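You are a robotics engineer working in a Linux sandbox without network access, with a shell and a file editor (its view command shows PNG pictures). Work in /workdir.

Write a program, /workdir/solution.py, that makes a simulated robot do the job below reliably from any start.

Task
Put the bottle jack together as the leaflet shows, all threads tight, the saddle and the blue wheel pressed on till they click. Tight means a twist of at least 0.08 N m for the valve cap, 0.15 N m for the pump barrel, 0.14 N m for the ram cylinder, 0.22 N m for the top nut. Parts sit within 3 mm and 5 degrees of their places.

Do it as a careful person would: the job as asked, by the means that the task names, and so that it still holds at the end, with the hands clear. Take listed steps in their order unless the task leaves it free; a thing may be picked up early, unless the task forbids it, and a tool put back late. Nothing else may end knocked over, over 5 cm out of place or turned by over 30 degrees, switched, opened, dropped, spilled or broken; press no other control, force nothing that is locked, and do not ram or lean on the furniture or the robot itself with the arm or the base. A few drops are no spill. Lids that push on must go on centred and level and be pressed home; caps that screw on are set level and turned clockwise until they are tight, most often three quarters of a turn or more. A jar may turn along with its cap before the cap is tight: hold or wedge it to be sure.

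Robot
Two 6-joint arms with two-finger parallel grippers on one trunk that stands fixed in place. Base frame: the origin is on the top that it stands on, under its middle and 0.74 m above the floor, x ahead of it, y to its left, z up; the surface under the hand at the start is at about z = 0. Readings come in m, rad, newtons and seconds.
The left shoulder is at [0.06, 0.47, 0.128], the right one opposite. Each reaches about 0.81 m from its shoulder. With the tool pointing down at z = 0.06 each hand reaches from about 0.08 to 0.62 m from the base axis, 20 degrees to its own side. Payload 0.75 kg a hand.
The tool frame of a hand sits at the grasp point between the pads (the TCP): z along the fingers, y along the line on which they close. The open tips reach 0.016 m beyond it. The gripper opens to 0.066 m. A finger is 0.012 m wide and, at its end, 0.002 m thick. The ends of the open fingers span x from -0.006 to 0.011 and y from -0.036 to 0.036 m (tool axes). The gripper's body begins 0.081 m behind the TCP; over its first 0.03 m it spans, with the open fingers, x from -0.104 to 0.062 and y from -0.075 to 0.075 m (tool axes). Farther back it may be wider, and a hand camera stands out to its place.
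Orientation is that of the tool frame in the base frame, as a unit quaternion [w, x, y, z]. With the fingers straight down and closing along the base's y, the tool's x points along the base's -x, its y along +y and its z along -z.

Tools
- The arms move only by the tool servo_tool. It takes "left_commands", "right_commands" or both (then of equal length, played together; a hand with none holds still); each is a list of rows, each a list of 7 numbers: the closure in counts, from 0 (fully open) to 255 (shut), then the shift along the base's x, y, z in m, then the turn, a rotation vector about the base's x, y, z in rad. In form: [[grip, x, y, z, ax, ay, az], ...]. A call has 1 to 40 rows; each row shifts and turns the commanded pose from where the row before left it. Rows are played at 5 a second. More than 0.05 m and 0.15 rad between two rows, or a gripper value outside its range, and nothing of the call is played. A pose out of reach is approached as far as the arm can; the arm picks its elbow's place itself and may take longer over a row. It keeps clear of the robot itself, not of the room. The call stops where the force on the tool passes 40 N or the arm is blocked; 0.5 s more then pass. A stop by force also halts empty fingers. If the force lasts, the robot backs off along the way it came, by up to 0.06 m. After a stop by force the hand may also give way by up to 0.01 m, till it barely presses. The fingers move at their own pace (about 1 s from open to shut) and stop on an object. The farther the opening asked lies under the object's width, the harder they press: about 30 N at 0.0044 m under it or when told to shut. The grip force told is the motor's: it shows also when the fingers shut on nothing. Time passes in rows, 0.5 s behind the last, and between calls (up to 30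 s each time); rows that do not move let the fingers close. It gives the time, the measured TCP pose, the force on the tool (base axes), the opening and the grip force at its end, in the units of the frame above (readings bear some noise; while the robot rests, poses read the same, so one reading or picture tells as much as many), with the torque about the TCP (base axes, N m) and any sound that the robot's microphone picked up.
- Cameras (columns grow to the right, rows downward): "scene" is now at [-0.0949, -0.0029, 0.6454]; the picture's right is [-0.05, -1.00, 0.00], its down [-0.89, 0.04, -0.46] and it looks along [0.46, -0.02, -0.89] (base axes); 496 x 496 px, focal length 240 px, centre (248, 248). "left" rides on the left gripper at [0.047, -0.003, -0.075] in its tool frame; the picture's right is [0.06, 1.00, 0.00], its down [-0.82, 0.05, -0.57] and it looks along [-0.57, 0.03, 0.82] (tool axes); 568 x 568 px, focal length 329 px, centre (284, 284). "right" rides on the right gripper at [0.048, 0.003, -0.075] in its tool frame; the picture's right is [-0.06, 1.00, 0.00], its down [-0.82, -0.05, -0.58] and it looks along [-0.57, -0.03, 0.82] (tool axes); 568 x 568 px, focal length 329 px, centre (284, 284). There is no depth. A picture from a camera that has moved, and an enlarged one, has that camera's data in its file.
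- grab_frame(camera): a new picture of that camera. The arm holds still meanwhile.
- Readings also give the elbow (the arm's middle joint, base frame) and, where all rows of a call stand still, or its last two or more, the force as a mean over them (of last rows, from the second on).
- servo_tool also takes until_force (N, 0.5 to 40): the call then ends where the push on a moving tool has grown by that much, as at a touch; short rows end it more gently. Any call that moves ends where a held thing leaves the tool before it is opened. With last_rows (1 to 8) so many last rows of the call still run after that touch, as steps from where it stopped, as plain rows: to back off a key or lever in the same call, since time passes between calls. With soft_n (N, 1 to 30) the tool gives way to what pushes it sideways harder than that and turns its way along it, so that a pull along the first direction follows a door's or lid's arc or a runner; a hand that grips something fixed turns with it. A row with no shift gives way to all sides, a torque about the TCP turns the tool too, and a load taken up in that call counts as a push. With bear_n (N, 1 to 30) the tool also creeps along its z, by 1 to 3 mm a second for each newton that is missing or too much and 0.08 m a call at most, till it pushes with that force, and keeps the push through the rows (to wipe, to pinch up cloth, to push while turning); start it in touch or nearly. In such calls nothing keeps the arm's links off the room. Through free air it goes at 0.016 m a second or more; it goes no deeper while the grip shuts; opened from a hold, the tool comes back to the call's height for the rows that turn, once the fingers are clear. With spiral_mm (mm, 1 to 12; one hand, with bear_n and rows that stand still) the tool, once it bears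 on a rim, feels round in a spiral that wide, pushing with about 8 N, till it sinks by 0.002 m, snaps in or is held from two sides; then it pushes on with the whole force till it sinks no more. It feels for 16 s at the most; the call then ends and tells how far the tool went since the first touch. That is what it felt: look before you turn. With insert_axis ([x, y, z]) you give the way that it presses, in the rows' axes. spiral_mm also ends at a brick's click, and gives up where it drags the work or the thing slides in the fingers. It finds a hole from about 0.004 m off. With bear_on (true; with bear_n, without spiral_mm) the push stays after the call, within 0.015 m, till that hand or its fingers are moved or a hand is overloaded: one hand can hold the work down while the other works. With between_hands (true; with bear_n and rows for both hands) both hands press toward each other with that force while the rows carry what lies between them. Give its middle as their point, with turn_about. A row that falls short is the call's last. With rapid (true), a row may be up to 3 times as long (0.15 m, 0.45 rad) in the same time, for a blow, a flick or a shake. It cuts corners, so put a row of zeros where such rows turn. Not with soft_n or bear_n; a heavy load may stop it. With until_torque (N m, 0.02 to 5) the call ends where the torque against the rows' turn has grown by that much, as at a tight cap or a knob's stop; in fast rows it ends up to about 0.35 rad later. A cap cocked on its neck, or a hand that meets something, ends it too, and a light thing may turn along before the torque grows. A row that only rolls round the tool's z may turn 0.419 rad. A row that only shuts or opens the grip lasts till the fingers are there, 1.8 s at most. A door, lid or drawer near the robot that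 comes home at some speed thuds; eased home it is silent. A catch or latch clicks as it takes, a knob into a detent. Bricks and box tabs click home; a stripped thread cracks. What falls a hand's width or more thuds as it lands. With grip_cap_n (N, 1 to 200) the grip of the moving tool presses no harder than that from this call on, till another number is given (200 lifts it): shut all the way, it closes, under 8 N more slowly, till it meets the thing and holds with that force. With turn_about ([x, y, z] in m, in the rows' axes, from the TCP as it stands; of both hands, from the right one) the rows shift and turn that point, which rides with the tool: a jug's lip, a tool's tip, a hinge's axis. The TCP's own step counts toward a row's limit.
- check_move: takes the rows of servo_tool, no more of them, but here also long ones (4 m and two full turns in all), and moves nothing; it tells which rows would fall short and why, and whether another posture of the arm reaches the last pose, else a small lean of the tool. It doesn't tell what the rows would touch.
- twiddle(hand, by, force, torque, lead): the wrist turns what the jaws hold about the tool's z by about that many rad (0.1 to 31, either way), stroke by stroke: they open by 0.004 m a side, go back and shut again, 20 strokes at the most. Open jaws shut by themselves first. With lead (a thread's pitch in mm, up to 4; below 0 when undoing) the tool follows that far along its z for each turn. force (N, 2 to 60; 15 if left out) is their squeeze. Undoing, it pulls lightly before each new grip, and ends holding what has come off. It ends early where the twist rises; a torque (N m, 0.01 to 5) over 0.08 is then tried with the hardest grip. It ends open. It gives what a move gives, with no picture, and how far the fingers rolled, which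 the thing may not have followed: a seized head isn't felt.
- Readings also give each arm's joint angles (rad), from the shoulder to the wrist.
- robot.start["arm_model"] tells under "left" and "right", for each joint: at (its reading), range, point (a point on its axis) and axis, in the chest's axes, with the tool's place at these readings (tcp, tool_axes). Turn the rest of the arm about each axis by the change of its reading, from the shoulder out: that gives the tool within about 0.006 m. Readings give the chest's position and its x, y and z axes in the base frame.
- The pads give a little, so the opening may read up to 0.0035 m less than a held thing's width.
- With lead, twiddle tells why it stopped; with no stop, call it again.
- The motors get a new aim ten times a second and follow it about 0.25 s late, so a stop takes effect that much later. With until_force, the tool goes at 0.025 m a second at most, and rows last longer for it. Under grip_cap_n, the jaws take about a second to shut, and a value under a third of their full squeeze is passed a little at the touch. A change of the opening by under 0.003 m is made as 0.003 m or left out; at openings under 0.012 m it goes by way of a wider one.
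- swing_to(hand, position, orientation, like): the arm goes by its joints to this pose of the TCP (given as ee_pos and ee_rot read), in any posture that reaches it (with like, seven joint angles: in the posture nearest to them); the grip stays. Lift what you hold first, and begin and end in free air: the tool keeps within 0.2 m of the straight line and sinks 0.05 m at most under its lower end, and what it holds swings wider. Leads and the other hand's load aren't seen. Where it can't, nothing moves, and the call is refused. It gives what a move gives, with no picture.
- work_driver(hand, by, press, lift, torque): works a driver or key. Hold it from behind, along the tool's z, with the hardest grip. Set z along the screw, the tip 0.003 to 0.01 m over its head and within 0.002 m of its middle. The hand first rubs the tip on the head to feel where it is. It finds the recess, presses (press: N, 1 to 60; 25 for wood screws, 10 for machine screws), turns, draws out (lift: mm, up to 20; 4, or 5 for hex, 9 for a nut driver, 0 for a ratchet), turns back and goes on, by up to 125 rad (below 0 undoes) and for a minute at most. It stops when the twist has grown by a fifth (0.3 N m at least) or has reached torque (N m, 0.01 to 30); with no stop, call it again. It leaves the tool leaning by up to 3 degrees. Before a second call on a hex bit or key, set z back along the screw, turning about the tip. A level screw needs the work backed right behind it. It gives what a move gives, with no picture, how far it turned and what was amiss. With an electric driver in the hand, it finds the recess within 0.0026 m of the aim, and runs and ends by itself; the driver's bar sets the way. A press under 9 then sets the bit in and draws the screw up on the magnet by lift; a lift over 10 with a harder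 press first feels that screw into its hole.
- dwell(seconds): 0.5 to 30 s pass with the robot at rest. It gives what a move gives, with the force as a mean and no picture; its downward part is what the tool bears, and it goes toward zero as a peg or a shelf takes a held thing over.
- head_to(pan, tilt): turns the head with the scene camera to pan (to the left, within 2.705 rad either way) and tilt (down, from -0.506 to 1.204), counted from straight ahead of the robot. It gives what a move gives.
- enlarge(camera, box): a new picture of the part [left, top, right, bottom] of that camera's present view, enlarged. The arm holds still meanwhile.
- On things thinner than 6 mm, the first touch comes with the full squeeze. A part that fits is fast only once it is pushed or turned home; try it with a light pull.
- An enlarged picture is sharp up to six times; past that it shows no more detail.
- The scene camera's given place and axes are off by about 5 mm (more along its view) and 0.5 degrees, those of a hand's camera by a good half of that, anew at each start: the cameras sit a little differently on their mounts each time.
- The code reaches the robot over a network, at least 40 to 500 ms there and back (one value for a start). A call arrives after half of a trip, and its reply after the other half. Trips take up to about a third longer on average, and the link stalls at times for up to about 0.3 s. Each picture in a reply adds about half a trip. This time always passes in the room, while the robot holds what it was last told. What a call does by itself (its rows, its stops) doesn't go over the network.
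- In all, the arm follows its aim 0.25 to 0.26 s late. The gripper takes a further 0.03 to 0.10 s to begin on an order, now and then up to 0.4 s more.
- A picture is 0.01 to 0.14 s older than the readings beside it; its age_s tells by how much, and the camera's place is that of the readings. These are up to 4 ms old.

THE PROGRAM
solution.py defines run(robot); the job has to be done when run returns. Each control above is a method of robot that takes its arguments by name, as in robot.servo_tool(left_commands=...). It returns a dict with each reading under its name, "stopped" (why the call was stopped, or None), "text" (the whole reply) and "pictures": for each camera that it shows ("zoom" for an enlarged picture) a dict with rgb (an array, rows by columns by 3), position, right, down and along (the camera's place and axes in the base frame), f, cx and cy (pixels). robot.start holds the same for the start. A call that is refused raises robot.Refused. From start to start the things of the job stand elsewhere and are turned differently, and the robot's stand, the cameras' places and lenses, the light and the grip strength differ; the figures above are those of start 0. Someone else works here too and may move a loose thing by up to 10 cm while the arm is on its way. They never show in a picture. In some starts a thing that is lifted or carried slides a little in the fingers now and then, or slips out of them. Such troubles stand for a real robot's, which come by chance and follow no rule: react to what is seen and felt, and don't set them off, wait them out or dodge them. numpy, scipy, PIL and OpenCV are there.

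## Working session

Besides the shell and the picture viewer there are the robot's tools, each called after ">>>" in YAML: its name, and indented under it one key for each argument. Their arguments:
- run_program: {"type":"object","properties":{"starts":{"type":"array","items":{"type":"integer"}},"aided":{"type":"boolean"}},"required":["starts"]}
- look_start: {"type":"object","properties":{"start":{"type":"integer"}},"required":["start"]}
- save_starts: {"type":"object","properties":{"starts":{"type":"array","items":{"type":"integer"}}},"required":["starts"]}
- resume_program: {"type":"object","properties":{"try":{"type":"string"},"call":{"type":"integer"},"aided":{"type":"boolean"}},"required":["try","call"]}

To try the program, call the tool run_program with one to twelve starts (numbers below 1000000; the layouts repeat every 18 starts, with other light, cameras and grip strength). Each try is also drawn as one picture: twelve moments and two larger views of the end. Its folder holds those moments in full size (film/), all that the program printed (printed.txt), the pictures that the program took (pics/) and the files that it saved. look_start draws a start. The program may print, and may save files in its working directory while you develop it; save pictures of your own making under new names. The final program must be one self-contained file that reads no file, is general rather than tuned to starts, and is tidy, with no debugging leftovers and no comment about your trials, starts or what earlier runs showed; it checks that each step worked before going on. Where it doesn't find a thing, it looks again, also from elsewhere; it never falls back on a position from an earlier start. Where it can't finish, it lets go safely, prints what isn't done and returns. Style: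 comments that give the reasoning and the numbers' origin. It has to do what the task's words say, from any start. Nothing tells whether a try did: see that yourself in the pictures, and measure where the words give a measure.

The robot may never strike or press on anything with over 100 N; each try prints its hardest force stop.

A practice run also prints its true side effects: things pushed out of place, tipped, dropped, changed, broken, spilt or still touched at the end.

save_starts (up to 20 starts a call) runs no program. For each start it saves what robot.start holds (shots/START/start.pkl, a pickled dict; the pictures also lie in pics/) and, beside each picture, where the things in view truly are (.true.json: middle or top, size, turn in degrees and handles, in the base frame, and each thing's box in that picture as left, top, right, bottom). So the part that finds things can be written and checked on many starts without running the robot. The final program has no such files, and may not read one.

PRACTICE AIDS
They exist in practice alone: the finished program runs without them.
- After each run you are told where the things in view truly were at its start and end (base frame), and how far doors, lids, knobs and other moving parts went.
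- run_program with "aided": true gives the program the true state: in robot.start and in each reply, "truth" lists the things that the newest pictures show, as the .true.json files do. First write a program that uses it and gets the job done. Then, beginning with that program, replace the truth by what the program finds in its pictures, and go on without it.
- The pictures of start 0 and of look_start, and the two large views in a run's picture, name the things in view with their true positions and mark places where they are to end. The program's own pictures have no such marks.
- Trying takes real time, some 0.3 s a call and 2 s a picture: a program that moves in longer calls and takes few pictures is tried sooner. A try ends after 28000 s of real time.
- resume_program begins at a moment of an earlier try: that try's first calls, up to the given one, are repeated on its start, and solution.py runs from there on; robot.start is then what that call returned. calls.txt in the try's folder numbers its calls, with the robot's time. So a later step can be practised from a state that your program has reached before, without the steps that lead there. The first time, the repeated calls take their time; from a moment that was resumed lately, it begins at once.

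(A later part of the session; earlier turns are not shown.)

```bash
cd /workdir/dev; sed -n 265,605p m9_job.py
```

```text
        reply = self.bear(arm, -Z, 2, 1.4)
        log("put", state(arm, tool, Z, reply))
        thing.T = shifted(S, ((arm.T @ arm.load[1])[:3, 3] - S[:3, 3]) * [1, 1, 0])
        self.loose.append(thing)
        self.let_go(arm)

    def set_down(self, arm):
        """Set the load down wherever that is easiest. A ring goes back on its rack if it can; on the
        table the fingertips stand out beyond it, and it falls that little."""
        (thing, _), rooms = arm.load, {arm: self.room(arm)}
        racked = [Site(rooms, thing.kind, thing.T)] if thing.kind in RINGS and thing.T[2, 3] > 0.01 else []
        station, lean, _, cant, _ = arm.hold
        lift = (FLUSH - station + 6 * abs(np.sin(lean)) + 8 * abs(np.sin(cant))) * MM if thing.kind in RINGS else 0
        for sites, fall in ((racked, 0), (stages(rooms, thing.kind, [arm.T[:3, 3]], lift), lift)):
            cost, tool, site = min(((*site.best(arm, arm.hold), site) for site in sites),
                                   key=lambda offer: offer[0], default=(np.inf, None, None))
            if cost < np.inf:
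                self.put(arm, site.T, tool)
                thing.T = shifted(thing.T, -Z * fall)
                return
        raise Trouble("there is no place to set the %s down" % thing.kind)

    def rake(self, thing):
        """Push a thing that no hand can take toward free room where one can, with closed
        fingers, and not as it has been tried before. It has to be looked for anew then."""
        skin, centre = carry(thing.T, skin_of(thing.kind)), thing.centre * [1, 1, 0]
        rooms = rooms_of(self, self.bodies(without=[thing]))

        def promise(way):
            room = sum(rooms[self.arms["left"]].gap(skin + way @ Y * far, table=False) for far in (0.01, 0.04, 0.06))
            inward = way @ Y @ unit(X * 0.3 - centre)
            return room + 0.015 * inward + 0.06 * Site(rooms, thing.kind, shifted(thing.T, way @ Y * 0.04)).workable()

        ways = sorted((turn(Z * yaw) for yaw in np.arange(0, FULL, FULL / 16)), key=promise, reverse=True)
        shares = (0.8, 0.55) if thing.T[2, 2] < -0.5 else (0.55, 0.75)   # what stands on its head is pushed over
        for way, share, cant, lean, roll, arm in itertools.product(ways[:9], shares, (0, 25, -25), (0, 30, -30), (0, HALF), rooms):
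            height, (across, along, up) = share * skin[:, 2].max(), ((skin - centre) @ way).T
            # The fingers' backs slope by one in two.
            behind = np.min((along - (up - height) / 2)[(up > height - 2 * MM) & (np.abs(across) < 0.012)], initial=0) - 3 * MM
            tool = pose(centre + way @ [0, behind, height], way @ turn(Z * roll) @ DOWN @ turn(X * cant * DEG) @ turn(Y * lean * DEG)) @ pose(-TIPS)
            path = [shifted(tool, Z * 0.05), tool, shifted(tool, way @ Y * 0.045)]
            if not arm.mishaps_at(tool, 0.02) and all(leeway(q) > 0 and rooms[arm].clearance(q, 0, enough=MM) > 0 for q in map(arm.joints, path)):
                arm.mishaps.append(tool)
                log("rake", thing.kind, arm.side, way @ Y, share, cant, lean, roll, behind * 1e3)
                self.park(self.other(arm))
                arm.grip(0.002)
                self.travel(arm, arm.joints(path[0]))
                for by in (0.02, 0):
                    arm.settle_at(shifted(tool, Z * by))
                self.loose.remove(thing)
                arm.line_to(path[2], speed=0.004)
                self.draw_back(arm)
                raise Trouble("the %s had to be pushed out of its corner" % thing.kind)
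        raise Trouble("no hand can get at the %s" % thing.kind)

    def set_aside(self, thing, places):
        """Take one step toward getting a thing clear of the base at these places."""
        thing = blocker(self, thing, None) or thing
        move = move_aside(self, thing, places)
        if move is None:
            self.rake(thing)
        log("aside", thing.kind, move.cost, move.arm.side, move.goal.T[:3, 3] * 1e3)
        if self.pick(thing, move):
            self.put(move.arm, move.goal.T, move.leave)

    def slide_base(self, slide):
        """Pull the base along by its post. The aim is always a centimetre ahead, so it runs on till the base follows."""
        arm = slide.arm
        self.park(self.other(arm))
        arm.open_to(0.05)
        self.travel(arm, arm.joints(drawn_back(self.base.T @ slide.hold, 0.07)))
        start = upright(self.check_base(arm, arm.look()))
        self.close_on(arm, start @ slide.hold, "base")
        if abs(arm.width - HOLDS["base"][0] * MM) > 6 * MM and abs(arm.width - 0.023) > 3.5 * MM:
            raise Trouble("the fingers did not close on the base's post")
        hold, scale = inv(start) @ arm.T, np.array([1, 1, 0, 0, 0, 0.1])
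        whole = row_between(start, slide.goal) * scale
        length, wound = np.linalg.norm(whole), np.zeros(6)
        # Pulling up by some 9 N takes that much off the table's friction.
        arm.play([np.r_[Z * 0.008, 0, 0, 0]])
        for _ in range(2):
            for _ in range(10 + int(length / 0.003)):
                self.base.T = upright(arm.T @ inv(hold))
                done = row_between(start, self.base.T) * scale @ whole / length
                if done > length - 0.002:
                    break
                wound += arm.step_to(between(start, slide.goal, min(1, (max(done, 0) + 0.01) / length)) @ hold)
                log("drag", done * 1e3, step_between(slide.goal, arm.T @ inv(hold)) * ([1e3] * 3 + [1 / DEG] * 3), arm.force, arm.width * 1e3)
            # The post twists in the fingers by some degrees, which has to be made up for.
            pic = arm.look()
            share, seen, _ = self.base_in(pic, arm)
            log("dragged", share, step_between(slide.goal, pic.T @ seen) * ([1e3] * 3 + [1 / DEG] * 3))
            if share > 0.45:
                self.base.T = upright(pic.T @ seen)
                hold = inv(self.base.T) @ arm.T
        arm.shift_aim(-wound)
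        arm.play([np.r_[-Z * 0.008, 0, 0, 0]])
        self.let_go(arm)
        self.measure_base()

    def place_base(self):
        """See to it that the base stands where the arms reach all of it and the handle has room."""
        for _ in range(3):
            slide = None if suits(self, self.base.T, 1.7, 0.006) else best_slide(self)
            if slide is None:
                return
            log("slide", slide.arm.side, slide.cost, (slide.goal - self.base.T)[:2, 3], wrap(yaw_of(slide.goal) - yaw_of(self.base.T)) / DEG, [t.kind for t in slide.in_the_way(self)])
            for _ in range(12):
                for thing in slide.in_the_way(self)[:1]:
                    self.set_aside(thing, slide.places)
            if slide.in_the_way(self):
                raise Trouble("the base's way can't be cleared")
            self.slide_base(slide)


# ---------------------------------------------------------------- the job

PATIENCE = 7200   # seconds after which no step is tried anew; the job takes about a third of that


def tipped(off, height, tilt):
    """The poses of a ring that is so many mm off its seat and over it, and hangs down by so many degrees, to six sides."""
    return [pose(rot=Z * side) @ pose((off * MM, 0, height * MM), Y * tilt * DEG) for side in np.arange(0, FULL, FULL / 6)]


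# How a part may lie at its seat without being home, in the seat's axes. A seal lies level on its spigot, is jammed on it or
# hangs down on one side; the washer leans on its stud; the lever is short of the fork's back, or has its nose on top of it.
AMISS = {"seal": [pose(Z * 0.01), *tipped(2, 3.5, 8), *tipped(5.5, 3.5, 14)], "washer": tipped(3.5, 9.7, 44),
         "lever": [*(pose(Z * by * MM) for by in (5, 9, 13)), pose((-0.024, 0, 0.0067), Y * 24 * DEG)]}


class Job(Hands):

    def fetch(self, seat):
        """Take a part for that seat, by way of the table if need be. Gives the arm, and its tool's pose at the seat."""
        for arm in self.arms.values():
            if arm.load:
                site = seat_site({arm: Room(arm, self.bodies())}, seat, self.base)
                cost, tool = site.best(arm, arm.hold) if arm.load[0].kind == seat.kind else (np.inf, None)
                if cost < np.inf:
                    return arm, tool
                self.set_down(arm)
        for _ in range(12):
            things = [thing for thing in self.loose if thing.kind == seat.kind]
            if not things:
                raise Trouble("the %s is not to be seen" % seat.kind)
            thing = min(things, key=lambda thing: np.linalg.norm(thing.centre - self.base.centre))
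            if thing.doubtful:
                self.inspect(thing)
                continue
            other = blocker(self, thing, seat)
            if other:
                self.set_aside(other, [self.base.T])
                continue
            move = first_move(self, thing, seat)
            if move is None:
                if not seat_site(rooms_of(self, self.bodies(without=[thing])), seat, self.base).workable():
                    raise Trouble("no hand can get at its seat")
                self.rake(thing)
            log("plan", seat.kind, move.cost, move.arm.side, "tilts", [round(np.arccos(np.clip(-T[2, 2], -1, 1)) / DEG) for T in (move.take, move.leave)], "to", move.goal.T[:3, 3] * 1e3, "cam", (inv(self.base.T) @ move.leave)[:2, 0], "hold", move.hold)
            if self.pick(thing, move):
                if move.goal.seat:
                    return move.arm, move.leave
                self.put(move.arm, move.goal.T, move.leave)
        raise Trouble("the %s can't be taken" % seat.kind)

    def bring(self, arm, seat, tool):
        """Bring the load to just before its seat. Gives the tool's pose with it seated."""
        out = self.base.T[:3, :3] @ seat.way
        self.park(self.other(arm))
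        self.travel(arm, arm.joints(shifted(self.aim(arm, self.base.T @ seat.entry, tool), out * (seat.clear + 0.024))))
        base = None
        for back in (seat.clear + 0.012, seat.depth + (0.003 if seat.kind in FRAIL else 0.002)):
            pic = arm.look()
            swivelled = self.check_load(arm, pic)
            base = self.check_base(arm, pic, base)
            tool = self.aim(arm, base @ seat.entry, tool)
            if swivelled and not seat_site({arm: self.room(arm)}, seat, self.base).admits(arm, tool):
                raise Trouble("the %s has swivelled in the fingers" % seat.kind)
            self.advance(arm, tool, out, back)
        for _ in range(0 if seat.kind in FRAIL else 4):
            left, aside = self.miss(arm, tool, out)
            if aside > 0.5 * MM:
                arm.step_to(shifted(tool, out * max(left - 0.5 * MM, seat.depth + 0.7 * MM)))
                log("trim", state(arm, tool, out))
        return tool

    @staticmethod
    def miss(arm, tool, out):
        """How far the load's leading end is from where it is with the tool at that pose: along the way in, and across it."""
        end = arm.load[1][:3, 3]
        off = carry(arm.T, end) - carry(tool, end)
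        return off @ out, np.linalg.norm(np.cross(off, out))

    def advance(self, arm, tool, out, back, tries=2):
        """Go in till the tool is that far back from a pose. Steps that all go the same way leave the joints' friction
        as it is, so each takes out what the last one strayed by. It ends where the hand doesn't follow."""
        left, stuck = self.miss(arm, tool, out)[0], 0
        for _ in range(40):
            if left < back + MM or stuck == tries:
                break
            was = left
            arm.step_to(shifted(tool, out * max(back, left - np.clip(0.4 * (left - back), 0.003, 0.014))))
            left = self.miss(arm, tool, out)[0]
            stuck = stuck + 1 if left > was - 0.7 * MM else 0
            log("advance", state(arm, tool, out))

    def push_in(self, arm, seat, tool):
        """Push the load in lightly. Where it catches on a rim, feel round for the way in. Gives how far it is short of its seat."""
        out = self.base.T[:3, :3] @ seat.way

        def left():
            return self.miss(arm, tool, out)[0]

        frail, sweep = seat.kind in FRAIL, np.array([0.3, 1] if seat.kind == "lever" else [1, 0.7])
        if frail:
            reply = self.wriggle(arm, tool, 3 * sweep, max(0, left() - seat.depth + 0.0035))
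            log("wriggle", state(arm, tool, out, reply))
        else:
            self.advance(arm, tool, out, seat.depth - 0.003)
        for radius in (0, 3.5, 4.5, 5.5) if frail else (0, 3, 4):
            if radius and frail:
                reply = self.wriggle(arm, tool, radius * sweep, bear_n=1, insert_axis=[0, 0, -1])
                log("wriggle on", state(arm, tool, out, reply))
            elif radius:
                reply = self.bear(arm, -out, 8, spiral_mm=radius)
                log("spiral", state(arm, tool, out, reply))
            was = np.inf
            for _ in range(12):
                if left() > was - 0.5 * MM:
                    break
                was = left()
                # A push strays sideways, so a long bore is followed in steps once the part is in it.
                if seat.short + 0.02 < was < seat.depth - 0.008:
                    self.advance(arm, tool, out, seat.short + 0.01)
                reply = self.bear(arm, -out, 2 if frail else 4, 1 + np.clip(left() - seat.short, 0, 0.016) / 0.016)
                log("bear", state(arm, tool, out, reply))
            if self.miss(arm, tool, out)[1] > 0.007:   # it has slid off beside its seat
                break
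            # Fingers that have taken a valve low meet the port first; let go, it drops the rest.
            if left() < seat.short + (7 if seat.kind == "valve" else 2.5) * MM:
                return left()
        raise Trouble("the %s does not go in" % seat.kind)

    def push_lever_home(self, arm, seat, tool):
        """Slide the lever along the fork's floor up to its back wall, which brings the holes in line.
        Where its nose catches in a hole of the fork, it tries again nearer to either side."""
        out, across = self.base.T[:3, :2].T
        home, left = shifted(tool, -out * np.linalg.norm(seat.entry - seat.T) + Z * self.miss(arm, tool, Z)[0]), 0
        self.ease(arm)
        for width in (opening(arm.width), 0):   # let go for a moment, it lies down flat if it has swivelled
            arm.grip(width)
        for aside in (0, 1.5, -1.5, 3, -3):
            lane = shifted(home, across * aside * MM)
            if aside:
                arm.step_to(shifted(lane, out * (left + 0.002)))
            self.advance(arm, lane, out, 0)
            reply = self.bear(arm, -out, 3, 2)
            log("home", aside, state(arm, home, out, reply))
            left = self.miss(arm, home, out)[0]
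            if left < 2.2 * MM:
                return
        raise Trouble("the lever does not go home")

    def withdraw(self, arm, seat):
        """Get a hand clear of whatever it was at, with its load if it has one."""
        if arm.load:
            out = self.base.T[:3, :3] @ seat.way
            off = (arm.T @ arm.load[1] - self.base.T @ seat.entry)[:3, 3]
            start, far = arm.T, seat.clear + 0.02 - off @ out
            if np.linalg.norm(np.cross(off, out)) > 0.015 or far < 0:
                out, far = Z, max(0, 0.05 - carry(arm.T @ arm.load[1], skin_of(arm.load[0].kind))[:, 2].min())
            self.ease(arm)
            arm.jolted = True
            for by in np.arange(0.005, far + 0.01, 0.012):
                arm.step_to(shifted(start, out * by))
        elif self.room(arm).clearance(arm.q, arm.width) < 0.012 or arm.T[2, 3] < 0.15:
            self.let_go(arm)

    def insert(self, seat):
        """Fetch the part and put it on its seat. Gives the arm, which still holds it, and its tool's pose."""
        for last in (False, False, True):
            arm, tool = self.fetch(seat)
            tool, thing = self.bring(arm, seat, tool), arm.load[0]
            self.clicks = arm.clicks
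            if seat.kind == "seal":   # there is no room for a finger between it and its spigot, so it drops the last bit
                arm.step_to(shifted(tool, Z * seat.short))
                log("lowered", state(arm, tool, Z))
                return arm, tool
            short = self.push_in(arm, seat, tool)
            if seat.kind == "washer":
                arm.jolted = True
                self.check_load(arm, arm.look())
                log("washer tilt", np.arccos((arm.T @ arm.load[1])[2, 2]) / DEG)
                if (arm.T @ arm.load[1])[2, 2] < np.cos(20 * DEG):
                    raise Trouble("the washer has tipped on its stud")
            # The cylinder's ends look alike, but only one has a thread. The other sinks to the floor of the ring.
            if seat.kind != "cylinder" or short > 0.4 * seat.short or not thing.either_way or last:
                return arm, tool
            self.withdraw(arm, seat)
            self.set_down(arm)
            thing.T, thing.either_way = thing.T @ overturned(EITHER_WAY["cylinder"]), False

    def free_roll(self, arm, tool, width):
        """How far the open hand can roll back and forth from that pose, within its range and without touching."""
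        room, q, roll = self.room(arm), arm.joints(tool), np.eye(6)[5]

        def free(angle):
            return leeway(q + roll * angle) > 0 and room.clearance(q + roll * angle, width, enough=0.005, tips=False) > 2 * MM

        return [max([0, *itertools.takewhile(free, sign * np.arange(0.04, HALF, 0.04))], key=abs) for sign in (-1, 1)]

    def screw(self, arm, seat, tool):
        """Turn the part till it is tight, in strokes as long as there is room for."""
        kind, (torque, pitch) = seat.kind, SCREWED[seat.kind]
        size, (station, *_) = HOLDS[kind]
        width = min(OPEN, (size + (18 if kind == "nut" else 12)) * MM)
        thread = FULL * seat.short / (pitch * MM)

        def rolled(T, angle, down=0.0):
            return T @ pose(PAD + Z * down, Z * angle) @ pose(-PAD)

        # Each stroke starts with the pads squarely on the part's axis.
        square = self.base.T @ seat.T @ hold_on(Hold(station))
        square = rolled(square, yaw_of(inv(square) @ tool))
        low, high = self.free_roll(arm, square, width)
        low, high = min(low, -stroke(kind) / 2), max(high, stroke(kind) / 2)
        low = max(low, min(-HALF / 2, high - HALF) - 0.6 * (kind == "nut"))
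        flats = FULL / 6 if kind == "nut" else 0.01   # the fingers must come back onto the nut's flats
        log("strokes", low, high)
        self.ease(arm)
        arm.load, turned, stops, firm = None, 0, 0, 0
        for _ in range(int(2.5 * thread / min(high - low, HALF)) + 8):
            back = low + (turned - low) % flats
            start = rolled(square, back, min(0, turned / thread - 1) * seat.short)
            arm.grip(width)
            arm.follow([np.r_[arm.q[:5], arm.joints(start)[5]]], speed=0.08, rapid=True)
            arm.settle_at(start, 1.2 * MM, PAD, tries=4)
            arm.grip(0)
            if abs(arm.width - size * MM) > (8 if kind == "nut" else 3.5) * MM:
                raise Trouble("the fingers did not close on the %s" % kind)
```

```bash
cd /workdir/dev; cat x_wash.py; cat x_common.py; cat m2_parts.py
```

```text
def run(robot):
    robot = Spy(robot)
    job = Job(robot)
    job.survey()
    job.to_fit = [STEPS[4], STEPS[16], STEPS[17]]
    lay16 = any(t.kind == "pin" and np.linalg.norm(t.centre[:2] - [0.1, -0.36]) < 0.03 for t in job.loose)
    job.to_fit = list(STEPS); job.place_base()
    rng = np.random.default_rng(int(job.base.T[0, 3] * 1e6))
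    bring = job.bring
    err = [np.zeros(3)]
    def bad_bring(arm, seat, tool):
        return shifted(bring(arm, seat, tool), err[0])
    job.bring = bad_bring
    for seat, count in ((STEPS[4], 7), (STEPS[16], 4)):
        job.to_fit = [seat] + [s for s in STEPS if s is not seat]
        bad = False
        for k in range(count):
            a = rng.uniform(0, FULL); err[0] = np.array([np.cos(a), np.sin(a), 0]) * (k % 2) * (0.001 if seat.kind == "washer" else 0.002)
            n0 = Spy.calls
            try:
                if bad: job.recover(seat, True)
                bad = False
                arm, tool = job.insert(seat)
                t = truth_of(job, seat.kind)
                log("RESULT", seat.kind, "ok", np.linalg.norm(err[0]) * 1e3, "left", job.miss(arm, tool, Z)[0] * 1e3, t, Spy.calls - n0)
                job.withdraw(arm, seat)
            except Trouble as trouble:
                log("RESULT", seat.kind, "TROUBLE", np.linalg.norm(err[0]) * 1e3, trouble, truth_of(job, seat.kind)); bad = True
        try:
            job.recover(seat, True)
        except Trouble as trouble:
            log("TROUBLE", trouble)
    if lay16:
        seat = STEPS[17]; job.to_fit = [seat] + [s for s in STEPS if s is not seat]
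        for k in range(6):
            try:
                if k: job.recover(seat, False)
                job.fetch(seat); log("RESULT pin fetched"); break
            except Trouble as trouble:
                log("RESULT pin", trouble, [t["centre"] for t in Spy.truth if "pin" in t["name"]])


# ---------------------------------------------------------------- the parts
# All sizes are in mm, measured in enlarged camera pictures. A round part has its own z along its
# axis, pointing away from the place that it goes into, and its origin in the end that goes first.

TABLE, RED, STEEL, BLACK, BRASS, BLUE, COPPER, PAPER, FINGER = range(9)

PLATE = 18.0
PORTS = [(-67, 29), (-67, -29)]
RING, STUD, WHEEL_STUD = (-27, 0), (65, 0), (55, -33)
PIVOT = (23, 0, 93)
FORK = 14.4   # half the outer width of the fork
RACK = [("seal", (0, 0, 0)), ("seal", (-80, 0, 0)), ("washer", (58, -17, 0))]


def rod(stuff, radius, z0, z1, chamfer=0.0, at=(0, 0, 0), rot=None):
    top = [(radius, z1 - chamfer), (radius - chamfer, z1)] if chamfer else [(radius, z1)]
    return Lathe(stuff, [(0, z0), (radius, z0), *top, (0, z1)], at, rot)


def tube(stuff, inner, outer, z0, z1, at=(0, 0, 0)):
    return Lathe(stuff, [(inner, z0), (outer, z0), (outer, z1), (inner, z1), (inner, z0)], at)


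def spot(radius, at, rot=None):
    """A hole, drawn as a dark disc."""
    return Lathe(BLACK, [(radius, 0.05), (0, 0.05)], at, rot)


def base_solids():
    edge, top = rounded(86.7, 46.7, 11.7), rounded(85.7, 45.7, 10.7)
    solids = [prism(RED, edge, 1, PLATE - 1),
              Block(RED, [(*p, PLATE - 1) for p in edge], [(*p, PLATE) for p in top]),
              box(RED, 10.4, 33.6, -FORK, FORK, PLATE, 82.1), box(RED, 10.4, 13.4, -9.1, 9.1, 82.1, 97.4),
              tube(STEEL, 16.45, 21.5, PLATE, 29.2, (*RING, 0)),
              rod(STEEL, 6.9, PLATE, 30.8, at=(*STUD, 0)), spot(1.8, (*STUD, 30.8)),
              rod(RED, 8, PLATE, 22.3, at=(*WHEEL_STUD, 0)), rod(STEEL, 4, 22.3, 32.7, at=(*WHEEL_STUD, 0))]
    for side, port in zip((1, -1), PORTS):
        solids += [rod(RED, 12.9, PLATE, 23.1, at=(*port, 0)), tube(STEEL, 6.3, 10.35, 23.1, 31.7, (*port, 0)),
                   box(RED, 10.4, 33.6, *sorted((side * 9.1, side * FORK)), 82.1, 101.7),
                   spot(4.2, (PIVOT[0], side * FORK, PIVOT[2]), -side * X * np.pi / 2),
                   spot(4.2, (PIVOT[0], side * 9.1, PIVOT[2]), side * X * np.pi / 2)]
    return solids


def polygon(n, radius):
    return [(radius * np.cos(a), radius * np.sin(a)) for a in np.arange(n) * 2 * np.pi / n]


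def hole(radius, at, rot=None):
    """A hole of no sure colour."""
    return Lathe(TABLE, [(radius, 0.05), (0, 0.05)], at, rot)


SHAPE = {
    "base": base_solids(),
    "valve": [rod(BRASS, 6, 0.4, 10.2), rod(BLACK, 6.05, 10.2, 12.2), rod(BRASS, 6, 12.2, 23.6, 1)],
    "cap": [Lathe(STEEL, [(0, 21), (10.6, 21), (10.6, 0), (14.4, 0), (14.4, 23.5), (12.9, 25), (0, 25)])],
    "washer": [tube(COPPER, 7.4, 13.9, 0.2, 2.2)],
    "barrel": [tube(STEEL, 7.2, 12.8, 0.2, 13), tube(STEEL, 5.4, 12.8, 13, 35.8), tube(STEEL, 5.4, 8, 35.8, 40.8)],
    "seal": [tube(BLACK, 22, 27.25, 0.5, 4.5)],
    "cylinder": [tube(STEEL, 11.6, 16, 0.6, 114.4)],
    "ram": [rod(STEEL, 11, 0, 136.4, 1), rod(STEEL, 6, 136.4, 146, 1)],
    "tank": [tube(RED, 22, 25.45, 0.4, 25), rod(BRASS, 25.45, 25, 59), rod(RED, 25.45, 59, 80), hole(16.6, (0, 0, 80)),
             tube(RED, 16.6, 25.45, 80, 84.5), tube(RED, 16.6, 20.5, 84.5, 89.5)],
    "nut": [tube(STEEL, 16.4, 27.2, 0.2, 3.5), prism(STEEL, polygon(6, 26.7), 3.5, 25.9), spot(11.6, (0, 0, 25.9))],
    "wheel": [rod(BLUE, 12.4, 0, 16.6)],
    "saddle": [rod(BLACK, 15.9, 0, 16, 1.4)],
    "spring": [tube(BLACK, 9, 11.2, 0.4, 19.4)],
    "plunger": [rod(STEEL, 5, 0.3, 35.6), rod(STEEL, 12.4, 35.6, 41.7, 0.8)],
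    "lever": [box(BLACK, -8.7, 8.7, -7.9, 7.9, 0, 69), rod(BLACK, 9.4, 69, 107), hole(6.5, (0, 0, 107)),
              hole(4.5, (0, 7.9, 9), -X * np.pi / 2), hole(4.5, (0, -7.9, 9), X * np.pi / 2)],
    "pin": [rod(STEEL, 3.9, 0.3, 34.3), rod(BRASS, 10.3, 34.3, 55.7)],
    "handle": [rod(STEEL, 6, 0.3, 80), rod(RED, 11.25, 80, 163.5, 1.5)],
    # The rack, about its inner seal: the board, two rails under each seal, the washer's peg and a socket.
    "rack": [box(TABLE, -112, 117, -40, 40, 0, 6), *(box(TABLE, x - 3, x + 3, -35, 35, 6, 16) for x in (-93, -67, -13, 13)),
             rod(TABLE, 10, 6, 16, at=(58, -17, 0)), rod(TABLE, 5, 16, 23, at=(58, -17, 0)), rod(TABLE, 11, 6, 32, at=(100, 22, 0))],
    # An A3 sheet on a stand that leans back by 30 degrees.
    "leaflet": [Block(PAPER, [(0, -210, 0), (150, -210, 0), (150, 210, 0), (0, 210, 0)],
                      [(148, -210, 257), (152, -210, 257), (152, 210, 257), (148, 210, 257)])],
}


def lying(length, radius, other=None):
    """How a round part lies, with its middle over the origin and its z along x. With other, it
    rests on that radius at its own origin and on the first one at its far end."""
    other = radius if other is None else other
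    slope = np.arctan2(radius - other, length)
    return pose((-length / 2 * MM, 0, other * MM), Y * (np.pi / 2 - slope))


def standing(height=0.0):
    return pose((0, 0, height * MM))


def overturned(length):
    return pose((0, 0, length * MM), X * np.pi)


# The ways in which each kind rests, each with the turn after which it looks the same (0: any).
# The first is how it is laid out for the job; the others occur after a fall.
FULL, HALF = 2 * np.pi, np.pi
RESTS = {
    "base": [(standing(), FULL)],
    "valve": [(standing(), 0), (lying(24, 6), HALF)],
    "cap": [(standing(), 0), (lying(25, 14), FULL), (overturned(25), 0)],
    "washer": [(standing(16), 0), (standing(), 0)],
    "barrel": [(lying(41, 12.6), FULL), (standing(), 0), (overturned(41), 0)],
    "seal": [(standing(16), 0), (standing(), 0)],
    "cylinder": [(lying(115, 15.6), HALF), (standing(), 0)],
    "ram": [(standing(), 0), (lying(146, 11), FULL)],
    "tank": [(standing(), 0), (lying(90, 25), FULL), (overturned(90), 0)],
    "nut": [(standing(), FULL / 6), (overturned(26), FULL / 6), (lying(26, 27), FULL)],
    "wheel": [(standing(), 0), (lying(16.6, 12), FULL), (overturned(16.6), 0)],
    "saddle": [(standing(), 0), (lying(16, 15.5), FULL), (overturned(16), 0)],
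    "spring": [(standing(), 0), (lying(20, 11), HALF)],
    "plunger": [(standing(), 0), (lying(36, 12.4, 5), FULL), (overturned(42), 0)],
    "lever": [(lying(107, 9.2), FULL)],
    "pin": [(lying(56, 9.8), FULL), (overturned(56), 0)],
    "handle": [(lying(165, 11), FULL)],
}
# The parts whose ends look alike, with their lengths.
EITHER_WAY = {"spring": 20, "seal": 5, "washer": 2.4, "valve": 24, "cylinder": 115}


@functools.lru_cache(64)
def finger_solids(width):
    """Both fingers at an opening (mm), in the tool's axes. Each row: z, back and front x, inner and outer y from the
    half opening. The inner faces draw apart behind the tips, so the fingers pinch with their ends."""
    sections = [(16.6, -1.7, 8.4, 0, 1.3), (-30, -18, 17.5, 4.5, 22.5), (-44, -25, 27, 5.9, 27),
                (-52, -27, 28.5, 6.7, 28), (-75, -21, 21, 7, 28)]
    solids = []
    for side in (1, -1):
        rings = [[(x, side * (width / 2 + y), z) for x, y in ((x0, y0), (x1, y0), (x1, y1), (x0, y1))]
                 for z, x0, x1, y0, y1 in sections]
        solids += [Block(FINGER, a, b) for a, b in zip(rings, rings[1:])]
    return solids


# The gripper's body, its camera, the bracket across from that, and the wrist, in the tool's axes.
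PALM = [box(FINGER, -22, 22, -78, 78, -95, -72), box(FINGER, -35, 35, -75, 75, -115, -95),
        box(FINGER, 35, 62, -22, 22, -115, -70), box(FINGER, -115, -35, -32, 32, -130, -90),
        box(FINGER, -38, 38, -38, 38, -165, -115)]
```

```bash
cd /workdir/dev; cat devhead.py lib.py; ls ../runs | tail -12; grep -h RESULT ../runs/052_start124/printed.txt | cut -c1-200
```

```text
# ---- dev only
import pickle, time, copy
LOG = []
np.set_printoptions(precision=2, suppress=True, linewidth=200)
def log(*a, **k):
    s = ' '.join(('%.3f' % x) if isinstance(x, (float, np.floating)) else str(x) for x in a)
    with open('log.txt', 'a') as f:
        f.write('[%d] ' % Spy.calls + s + '\n')
    if k:
        k = {n: (packed(v) if isinstance(v, Picture) else v) for n, v in k.items()}
        with open('log.pkl', 'ab') as f:
            pickle.dump(dict(text=s, call=Spy.calls, **{'truth': Spy.truth, **k}), f)
def packed(p):
    return dict(rgb=p.raw, f=p.f, centre=p.centre, T=p.T, read=getattr(p, 'read', None))
class Spy:
    calls = 0
    t0 = time.time()
    truth = []
    def __init__(self, robot):
        self._r = robot; self.start = robot.start; self.Refused = robot.Refused
    def __getattr__(self, name):
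        f = getattr(self._r, name)
        def g(**k):
            Spy.calls += 1
            if Spy.calls > 3600 or time.time() - Spy.t0 > 10000: raise SystemExit('dev guard')
            r = f(**k)
            if r.get('truth'): Spy.truth = r['truth']
            with open('calls.pkl', 'ab') as o: pickle.dump((Spy.calls, name, k, {n: v for n, v in r.items() if n not in ('pictures', 'truth', 'text')}), o)
            with open('replies.txt', 'a') as o:
                o.write('[%d] %s %s\n' % (Spy.calls, name, {n: (len(v) if 'commands' in n else v) for n, v in k.items()}))
                if name not in ('grab_frame', 'enlarge'):
                    side = k.get('hand') or ('left' if 'left_commands' in k else 'right')
                    o.write('    ' + ' | '.join(l for l in r['text'].split('\n') if not l.startswith(('chest', 'head', 'left_' if side == 'right' else 'right_', side + '_j', side + '_el', side + '_ee_rot', side + ' joints'))) + '\n')
            return r
        return g
def save(job, name):
    st = dict(calls=Spy.calls, bench={k: v for k, v in job.__dict__.items() if k not in ('robot', 'arms')},
              arms={s: {k: v for k, v in a.__dict__.items() if k != 'robot'} for s, a in job.arms.items()})
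    class P(pickle.Pickler):
        def persistent_id(self, o):
            if isinstance(o, type) and o.__name__ in ('Thing', 'Lathe', 'Block', 'Seat', 'Hold'): return ('cls', o.__name__)
            if isinstance(o, Arm): return ('arm', o.side)
    with open('state_%s.pkl' % name, 'wb') as f: P(f).dump(st)
    log('saved', name, 'wall %.0f cpu %.0f clock %.0f' % (time.time() - Spy.t0, time.process_time(), max(a.clock for a in job.arms.values())))
def restore(cls, robot, fn):
    job = cls.__new__(cls); job.robot = robot
    job.arms = {s: Arm.__new__(Arm) for s in SHOULDER}
    class U(pickle.Unpickler):
        def persistent_load(self, p): return globals()[p[1]] if p[0] == 'cls' else job.arms[p[1]]
    st = U(open(fn, 'rb')).load()
    job.__dict__.update(st['bench']); Spy.calls = st['calls']
    job.to_fit = list(STEPS[len(STEPS) - len(job.to_fit):])
    job.__dict__.setdefault('lifted', set()); job.__dict__.setdefault('refuted', [])
    for t in job.loose: t.__dict__.setdefault('doubtful', False)
    for s, a in job.arms.items(): a.jolted = False; a.mishaps = []; a.__dict__.update(st['arms'][s]); a.robot = robot; a.hold = a.hold and Hold(*a.hold)
    return job

def truth_of(job, name):
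    t = job.robot.grab_frame(camera='scene').get('truth', [])
    B = [x for x in t if x['name'] == 'jack base']
    if not B: return None
    B = pose([*B[0]['centre'][:2], 0], Z * B[0]['yaw'] * DEG)
    return [((carry(inv(B), x['centre']) * 1e3).round().tolist(), x['tilt'], x['yaw']) for x in t if name in x['name']]
def state(arm, tool, out, r=None):
    tip = arm.load[1][:3, 3]; d = carry(arm.T, tip) - carry(tool, tip)
    return 'left %.1f side %s tilt %s F %s w %.1f %s' % (d @ out * 1e3, (d - out * (d @ out)) * 1e3, turn_of(inv(tool) @ arm.T) / DEG, arm.force, arm.width * 1e3,
        '' if r is None else ' | '.join(l for l in r['text'].split('\n') if not l.startswith(('chest', 'head', 'left', 'right', 'clock'))))
def state2(arm, tool, out, r):
    d = arm.T[:3, 3] - tool[:3, 3]
    return 'left %.1f side %s rot %.0f F %s w %.1f %s' % (d @ out * 1e3, (d - out * (d @ out))[:2] * 1e3, turn_of(inv(tool) @ arm.T)[2] / DEG, arm.force, arm.width * 1e3,
        ' | '.join(l for l in r['text'].split('\n') if not l.startswith(('chest', 'head', 'left', 'right', 'clock'))))
import glob,os,pickle,sys,time
from PIL import Image, ImageDraw
_d=os.path.dirname(os.path.abspath(__file__))
def source(): return ''.join(open(f).read() for f in sorted(glob.glob(_d+'/m[0-9]*.py')))
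for _f in sorted(glob.glob(_d+'/m[0-9]*.py')): exec(compile(open(_f).read(),_f,'exec'))
np.set_printoptions(precision=2,suppress=True,linewidth=170)
def overlay(pic,bodies,scale=1,cols=((0,255,0),(0,255,255),(255,0,255),(255,255,0)),gain=1.4,others=()):
    im=np.clip(pic.rgb*gain,0,255).astype(np.uint8)
    im=cv2.resize(im,None,fx=scale,fy=scale,interpolation=cv2.INTER_CUBIC)
    for i,(s,T) in enumerate(bodies):
        o=Outline(pic,s,T,[b for j,b in enumerate(bodies) if j!=i]+list(others))
        for p in pic.pixels(carry(T,o.points)):
            q=np.rint((p+.5)*scale-.5).astype(int); im[max(q[1],0):q[1]+1+(scale>=2),max(q[0],0):q[0]+1+(scale>=2)]=cols[i%len(cols)]
    return im
def sheet(ims,n,fn='/tmp/a.png',labels=None):
    h=max(i.shape[0] for i in ims); w=max(i.shape[1] for i in ims)
    W=Image.new('RGB',(w*n,h*((len(ims)+n-1)//n)))
    for k,i in enumerate(ims):
        im=Image.fromarray(np.ascontiguousarray(i))
        if labels: ImageDraw.Draw(im).text((3,3),str(labels[k]),fill=(255,255,255))
        W.paste(im,(w*(k%n),h*(k//n)))
    W.save(fn)
exec(open(_d+'/devhead.py').read())
def log(*a,**k):
    if os.environ.get("V"): print(*a)
def unpack(d):
    T=d['T']; p=Picture(dict(rgb=d['rgb'],f=d['f'],cx=d['centre'][0]+.5,cy=d['centre'][1]+.5,right=T[:3,0],down=T[:3,1],along=T[:3,2],position=T[:3,3])); p.read=d['read']; return p
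def entries(run):
    f=open(glob.glob(f'{_d}/../runs/{run}*/log.pkl')[0],'rb'); out=[]
    while True:
        try: e=pickle.load(f)
        except EOFError: return out
        out.append({k:(unpack(v) if isinstance(v,dict) and 'rgb' in v else v) for k,v in e.items()})
def calls(run,a=0,b=10**9):
    f=open(glob.glob(f'{_d}/../runs/{run}*/calls.pkl')[0],'rb'); out=[]
    while True:
        try: c=pickle.load(f)
        except EOFError: return out
        if c[0]>b: return out
        if c[0]>=a: out.append(c)
def rot_of(r,side):
    w,*x=r[side+'_ee_rot']; return Rotation.from_quat([*x,w]).as_matrix()
050_start122
050_start123
050_start124
051_start0
052_start110
052_start111
052_start120
052_start124
052_start73
052_start75
052_start85
052_start88
```

```bash
cd /workdir/dev; cat m5_arm.py
```

```text
# ---------------------------------------------------------------- the arms
# Lengths and ranges are those of robot.start["arm_model"]. Angles about a link's own length count
# the same way round for both arms here; the left arm reads them with the other sign.

SHOULDER = {"left": pose((0.06, 0.47, 0.128)), "right": pose((0.06, -0.47, 0.128))}
UPPER_ARM, FOREARM, HAND = np.array([0.06, 0, 0.3]), 0.3, 0.1997
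CRANK = np.arctan2(UPPER_ARM[0], UPPER_ARM[2])
# The ranges less what the joints may be misread by. Elbow and wrist also stay clear of being
# straight, where a small step of the tool would take a large one of the joints.
LOWEST = np.array([-2.9, -1.7, CRANK + 0.4, -2.9, 0.3, -2.9])
HIGHEST = np.array([2.9, 1.12, 2.9, 2.9, 2.08, 2.9])
DOWN = turn(Y * np.pi)   # the tool's axes when it points straight down


def links(shoulder, q):
    """The elbow, the wrist and the tool's pose at these joint angles."""
    upper = shoulder[:3, :3] @ turn(Z * q[0]) @ turn(Y * q[1])
    lower = upper @ turn(Y * q[2])
    tool = lower @ turn(Z * q[3]) @ turn(Y * q[4]) @ turn(Z * q[5])
    elbow = shoulder[:3, 3] + upper @ UPPER_ARM
    wrist = elbow + lower[:, 2] * FOREARM
    return elbow, wrist, pose(wrist + tool[:, 2] * HAND, tool)


def tool_at(shoulder, q):
    return links(shoulder, q)[2]


def joints_for(shoulder, T):
    """The joint angles for a pose of the tool, with the elbow up. Out of reach, the elbow is straight."""
    T = inv(shoulder) @ T
    x, y, z = T[:3, 3] - T[:3, 2] * HAND
    upper = np.linalg.norm(UPPER_ARM)
    bend = np.arccos(np.clip((x * x + y * y + z * z - upper ** 2 - FOREARM ** 2) / (2 * upper * FOREARM), -1, 1))
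    lift = np.arctan2(np.hypot(x, y), z) - np.arctan2(FOREARM * np.sin(bend), upper + FOREARM * np.cos(bend))
    waist = np.arctan2(y, x)
    R = (turn(Z * waist) @ turn(Y * (lift + bend))).T @ T[:3, :3]
    return np.array([waist, lift - CRANK, bend + CRANK, np.arctan2(R[1, 2], R[0, 2]),
                     np.arccos(np.clip(R[2, 2], -1, 1)), np.arctan2(R[2, 1], -R[2, 0])])


def leeway(q):
    """How far the joints are from their bounds; negative beyond them."""
    return min(np.min(q - LOWEST), np.min(HIGHEST - q))


def row_between(A, B):
    return np.r_[B[:3, 3] - A[:3, 3], turn_of(B[:3, :3] @ A[:3, :3].T)]


OPEN = 66 * MM
STILL = np.zeros(6)
# By how much its aim must lead a joint before it slides, from small steps to and fro.
STICTION = np.array([3.5, 12, 9, 2.5, 4.5, 2.5]) * 1e-3
HANG = 1.2 * DEG   # by how much the hand hangs under a fresh aim, as the joints give


class Trouble(Exception):
    """A step went otherwise than it should."""


class Arm:
    """One arm. Its joints are misread by constant offsets, and both it and its camera are mounted a little
    otherwise than told; once that is known, q and T are its true angles and the tool's true pose."""

    def __init__(self, robot, side):
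        self.robot, self.side = robot, side
        self.shoulder, self.offsets = SHOULDER[side], np.zeros(6)
        self.closure = 0
        self.load = None          # the thing in the fingers, and its pose in the tool's axes
        self.hold = None          # how it was taken
        self.jolted = False       # whether it has since been tilted or has met something
        self.push = 0             # the force that the hand was last told to bear down with
        self.clicks = 0
        self.mishaps = []         # the tool's poses at which the present step has gone wrong
        self.note(robot.start)
        self.aim_afresh()
        self.told_mount = inv(self.T) @ Picture(robot.start["pictures"][side]).T
        self.mount = self.told_mount

    def note(self, reply):
        w, *xyz = reply[self.side + "_ee_rot"]
        self.read = joints_for(SHOULDER[self.side], pose(reply[self.side + "_ee_pos"], Rotation.from_quat([*xyz, w]).as_matrix()))
        self.clock, self.width = reply["clock"], reply[self.side + "_width"]
        self.force = np.array(reply.get(self.side + "_mean force", reply[self.side + "_force"]))
        self.twist = reply[self.side + "_moment"] @ self.T[:3, 2]
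        self.clicks += any(sound in reply.get("text", "") for sound in ("snap", "click"))
        return reply

    @property
    def q(self):
        return self.read + self.offsets

    @property
    def T(self):
        return tool_at(self.shoulder, self.q)

    def joints(self, T):
        return joints_for(self.shoulder, T)

    def aim_afresh(self):
        """At the start and after a stop, the robot aims at where its hand is."""
        self.lead = np.zeros(6)   # how far each joint's aim is from where it would rest without friction
        self.aimed = turn(-HANG * turn(Z * self.read[0]) @ Y) @ tool_at(SHOULDER[self.side], self.read)[:3, :3]

    @property
    def slant(self):
        """The turn from the tool's axes as they are read to those that the rows have added up to."""
        return self.aimed @ tool_at(SHOULDER[self.side], self.read)[:3, :3].T

    def aim_for(self, q):
        """The pose to aim at for these true angles, but for a steady shift. The slant comes
        from the joints' give, so it must stay in the arm's plane when the hand rolls."""
        T, waist = tool_at(SHOULDER[self.side], q - self.offsets), turn(Z * (q - self.q)[0])
        return pose(T[:3, 3], waist @ self.slant @ waist.T @ T[:3, :3])

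    def look(self):
        """A picture from the hand's camera, with the camera's true pose. The joints creep on after a
        move and a picture is older than its readings, so the arm first comes to rest."""
        self.play([STILL] * 2)
        pic = Picture(self.robot.grab_frame(camera=self.side)["pictures"][self.side])
        self.read = pic.read = joints_for(SHOULDER[self.side], pic.T @ inv(self.told_mount))
        pic.T = self.T @ self.mount
        return pic

    def in_view(self, load=True):
        """The fingers and what they hold, as bodies in the camera's axes."""
        bodies = [(finger_solids(round(self.width / MM)), inv(self.mount))]
        if load and self.load:
            bodies.append((SHAPE[self.load[0].kind], inv(self.mount) @ self.load[1]))
        return bodies

    def play(self, steps, **options):
        """Play rows of shifts and turns, in as many calls as it takes."""
        rows = [[int(self.closure), *map(float, step)] for step in steps]
        for first in range(0, len(rows), 40):
            reply = self.note(self.robot.servo_tool(**{self.side + "_commands": rows[first:first + 40]}, **options))
            for row in rows[first:first + 40]:
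                self.aimed = turn(row[4:]) @ self.aimed
            if reply["stopped"] or np.linalg.norm(turn_of(self.slant)) > 12 * DEG:
                self.aim_afresh()
            if self.load and (self.width < 0.3 * HOLDS[self.load[0].kind][0] * MM or "left the tool" in (reply["stopped"] or "")):
                (thing, held), self.load = self.load, None
                thing.T = self.T @ held
                raise Trouble("the %s slipped out of the fingers" % thing.kind)
            if reply["stopped"]:
                if "spiral_mm" in options or "until_torque" in options or "left the tool" in reply["stopped"]:
                    break
                raise Trouble("the %s arm was %s" % (self.side, reply["stopped"]))
        return reply

    def follow(self, way, speed=0.03, **options):
        """Go by a list of joint angles, starting and ending gently. speed is in m a row; the tool
        turns by 4 rad for each m of that, which keeps under the 0.15 rad that a row may have. A nearly
        straight elbow goes slowly, as its friction reads as a large force then."""
        way = np.array([self.q, *way])
        fine = np.vstack([np.linspace(a, b, int(np.abs(b - a).max() / 0.02) + 1, endpoint=False)
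                          for a, b in zip(way, way[1:])] + [way[-1]])
        poses = [self.aim_for(q) for q in fine]
        steps = np.array([row_between(a, b) for a, b in zip(poses, poses[1:])])
        elbow = np.abs(np.diff(fine[:, 2])) * 0.35 / np.maximum(fine[1:, 2] - CRANK, 0.4) ** 2
        lengths = [np.linalg.norm(steps[:, :3], axis=1), np.linalg.norm(steps[:, 3:], axis=1) / 4, elbow]
        done = np.r_[0, np.cumsum(np.max(lengths, axis=0) + 1e-9)]
        count = int(done[-1] / speed) + 1
        pace = np.convolve(np.ones(count), np.ones(min(count, 3)))
        marks = np.r_[0, np.cumsum(pace)] / pace.sum() * done[-1]
        stops = np.array([np.interp(marks, done, joint) for joint in fine.T]).T
        poses = [self.aim_for(q) for q in stops]
        steps = [row_between(a, b) for a, b in zip(poses, poses[1:])]
        reply = self.play(steps, **options)
        for change in () if reply["stopped"] else np.diff(stops, axis=0):
            self.lead = np.clip(self.lead + change, -STICTION, STICTION)
        return reply

    def line_to(self, T, speed=0.015):
        """Take the tool straight to a pose."""
        start = self.T
        count = int(max(np.linalg.norm((T - start)[:3, 3]) / 0.005, np.linalg.norm(turn_of(inv(start) @ T)) / 0.1)) + 1
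        return self.follow([self.joints(between(start, T, k / count)) for k in range(count + 1)], speed)

    def shift_aim(self, change, **options):
        """Shift the joints' aims by these angles."""
        row = row_between(self.aim_for(self.q), self.aim_for(self.q + change))
        count = int(max(np.linalg.norm(row[:3]) / 0.015, np.linalg.norm(row[3:]) / 0.08)) + 1
        return self.play([row / count] * count, **options)

    def step_to(self, T, **options):
        """One short step to a pose, aiming each joint that is to move ahead by its stiction.
        Gives by how much the joints fell short, beyond that."""
        change, before = self.joints(T) - self.q, self.read
        lead = 0.8 * STICTION * np.clip(change / 0.004, -1, 1)
        self.shift_aim(change + lead - self.lead, **options)
        lead += change - (self.read - before)
        self.lead = np.clip(lead, -STICTION, STICTION)
        return lead - self.lead

    def settle_at(self, T, within=1.0 * MM, point=(0, 0, 0.015), tries=6):
        """Step toward a pose until a point that rides with the tool is where it should be. A force
        beyond what friction shows means that the hand has come down on something; it then eases off."""
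        wound, force = np.zeros(6), max(6, self.force[2])
        for _ in range(tries):
            if self.off(T, point) < within:
                break
            wound += self.step_to(T)
            if self.force[2] > force + 12:
                log("landed", self.force, (self.T - T)[:3, 3] * 1e3)
                self.shift_aim(-wound)
                break
        return self.off(T, point) < within

    def off(self, T, point):
        """How far the tool is from a pose; a degree counts like a millimetre."""
        return max(np.linalg.norm(carry(self.T, point) - carry(T, point)),
                   np.linalg.norm(turn_of(inv(T) @ self.T)) * MM / DEG)

    def mishaps_at(self, tool, within):
        """How often the present step has gone wrong near that pose of the tool."""
        return sum(np.linalg.norm(row_between(T, tool) * [1, 1, 1, 0.12, 0.12, 0.12]) < within for T in self.mishaps)

    def open_to(self, width):
        """Set the opening for the rows to come."""
        self.closure = round(255 * np.clip(1 - width / OPEN, 0, 1))

    def grip(self, width, **options):
        self.open_to(width)
        return self.play([STILL], **options)
```

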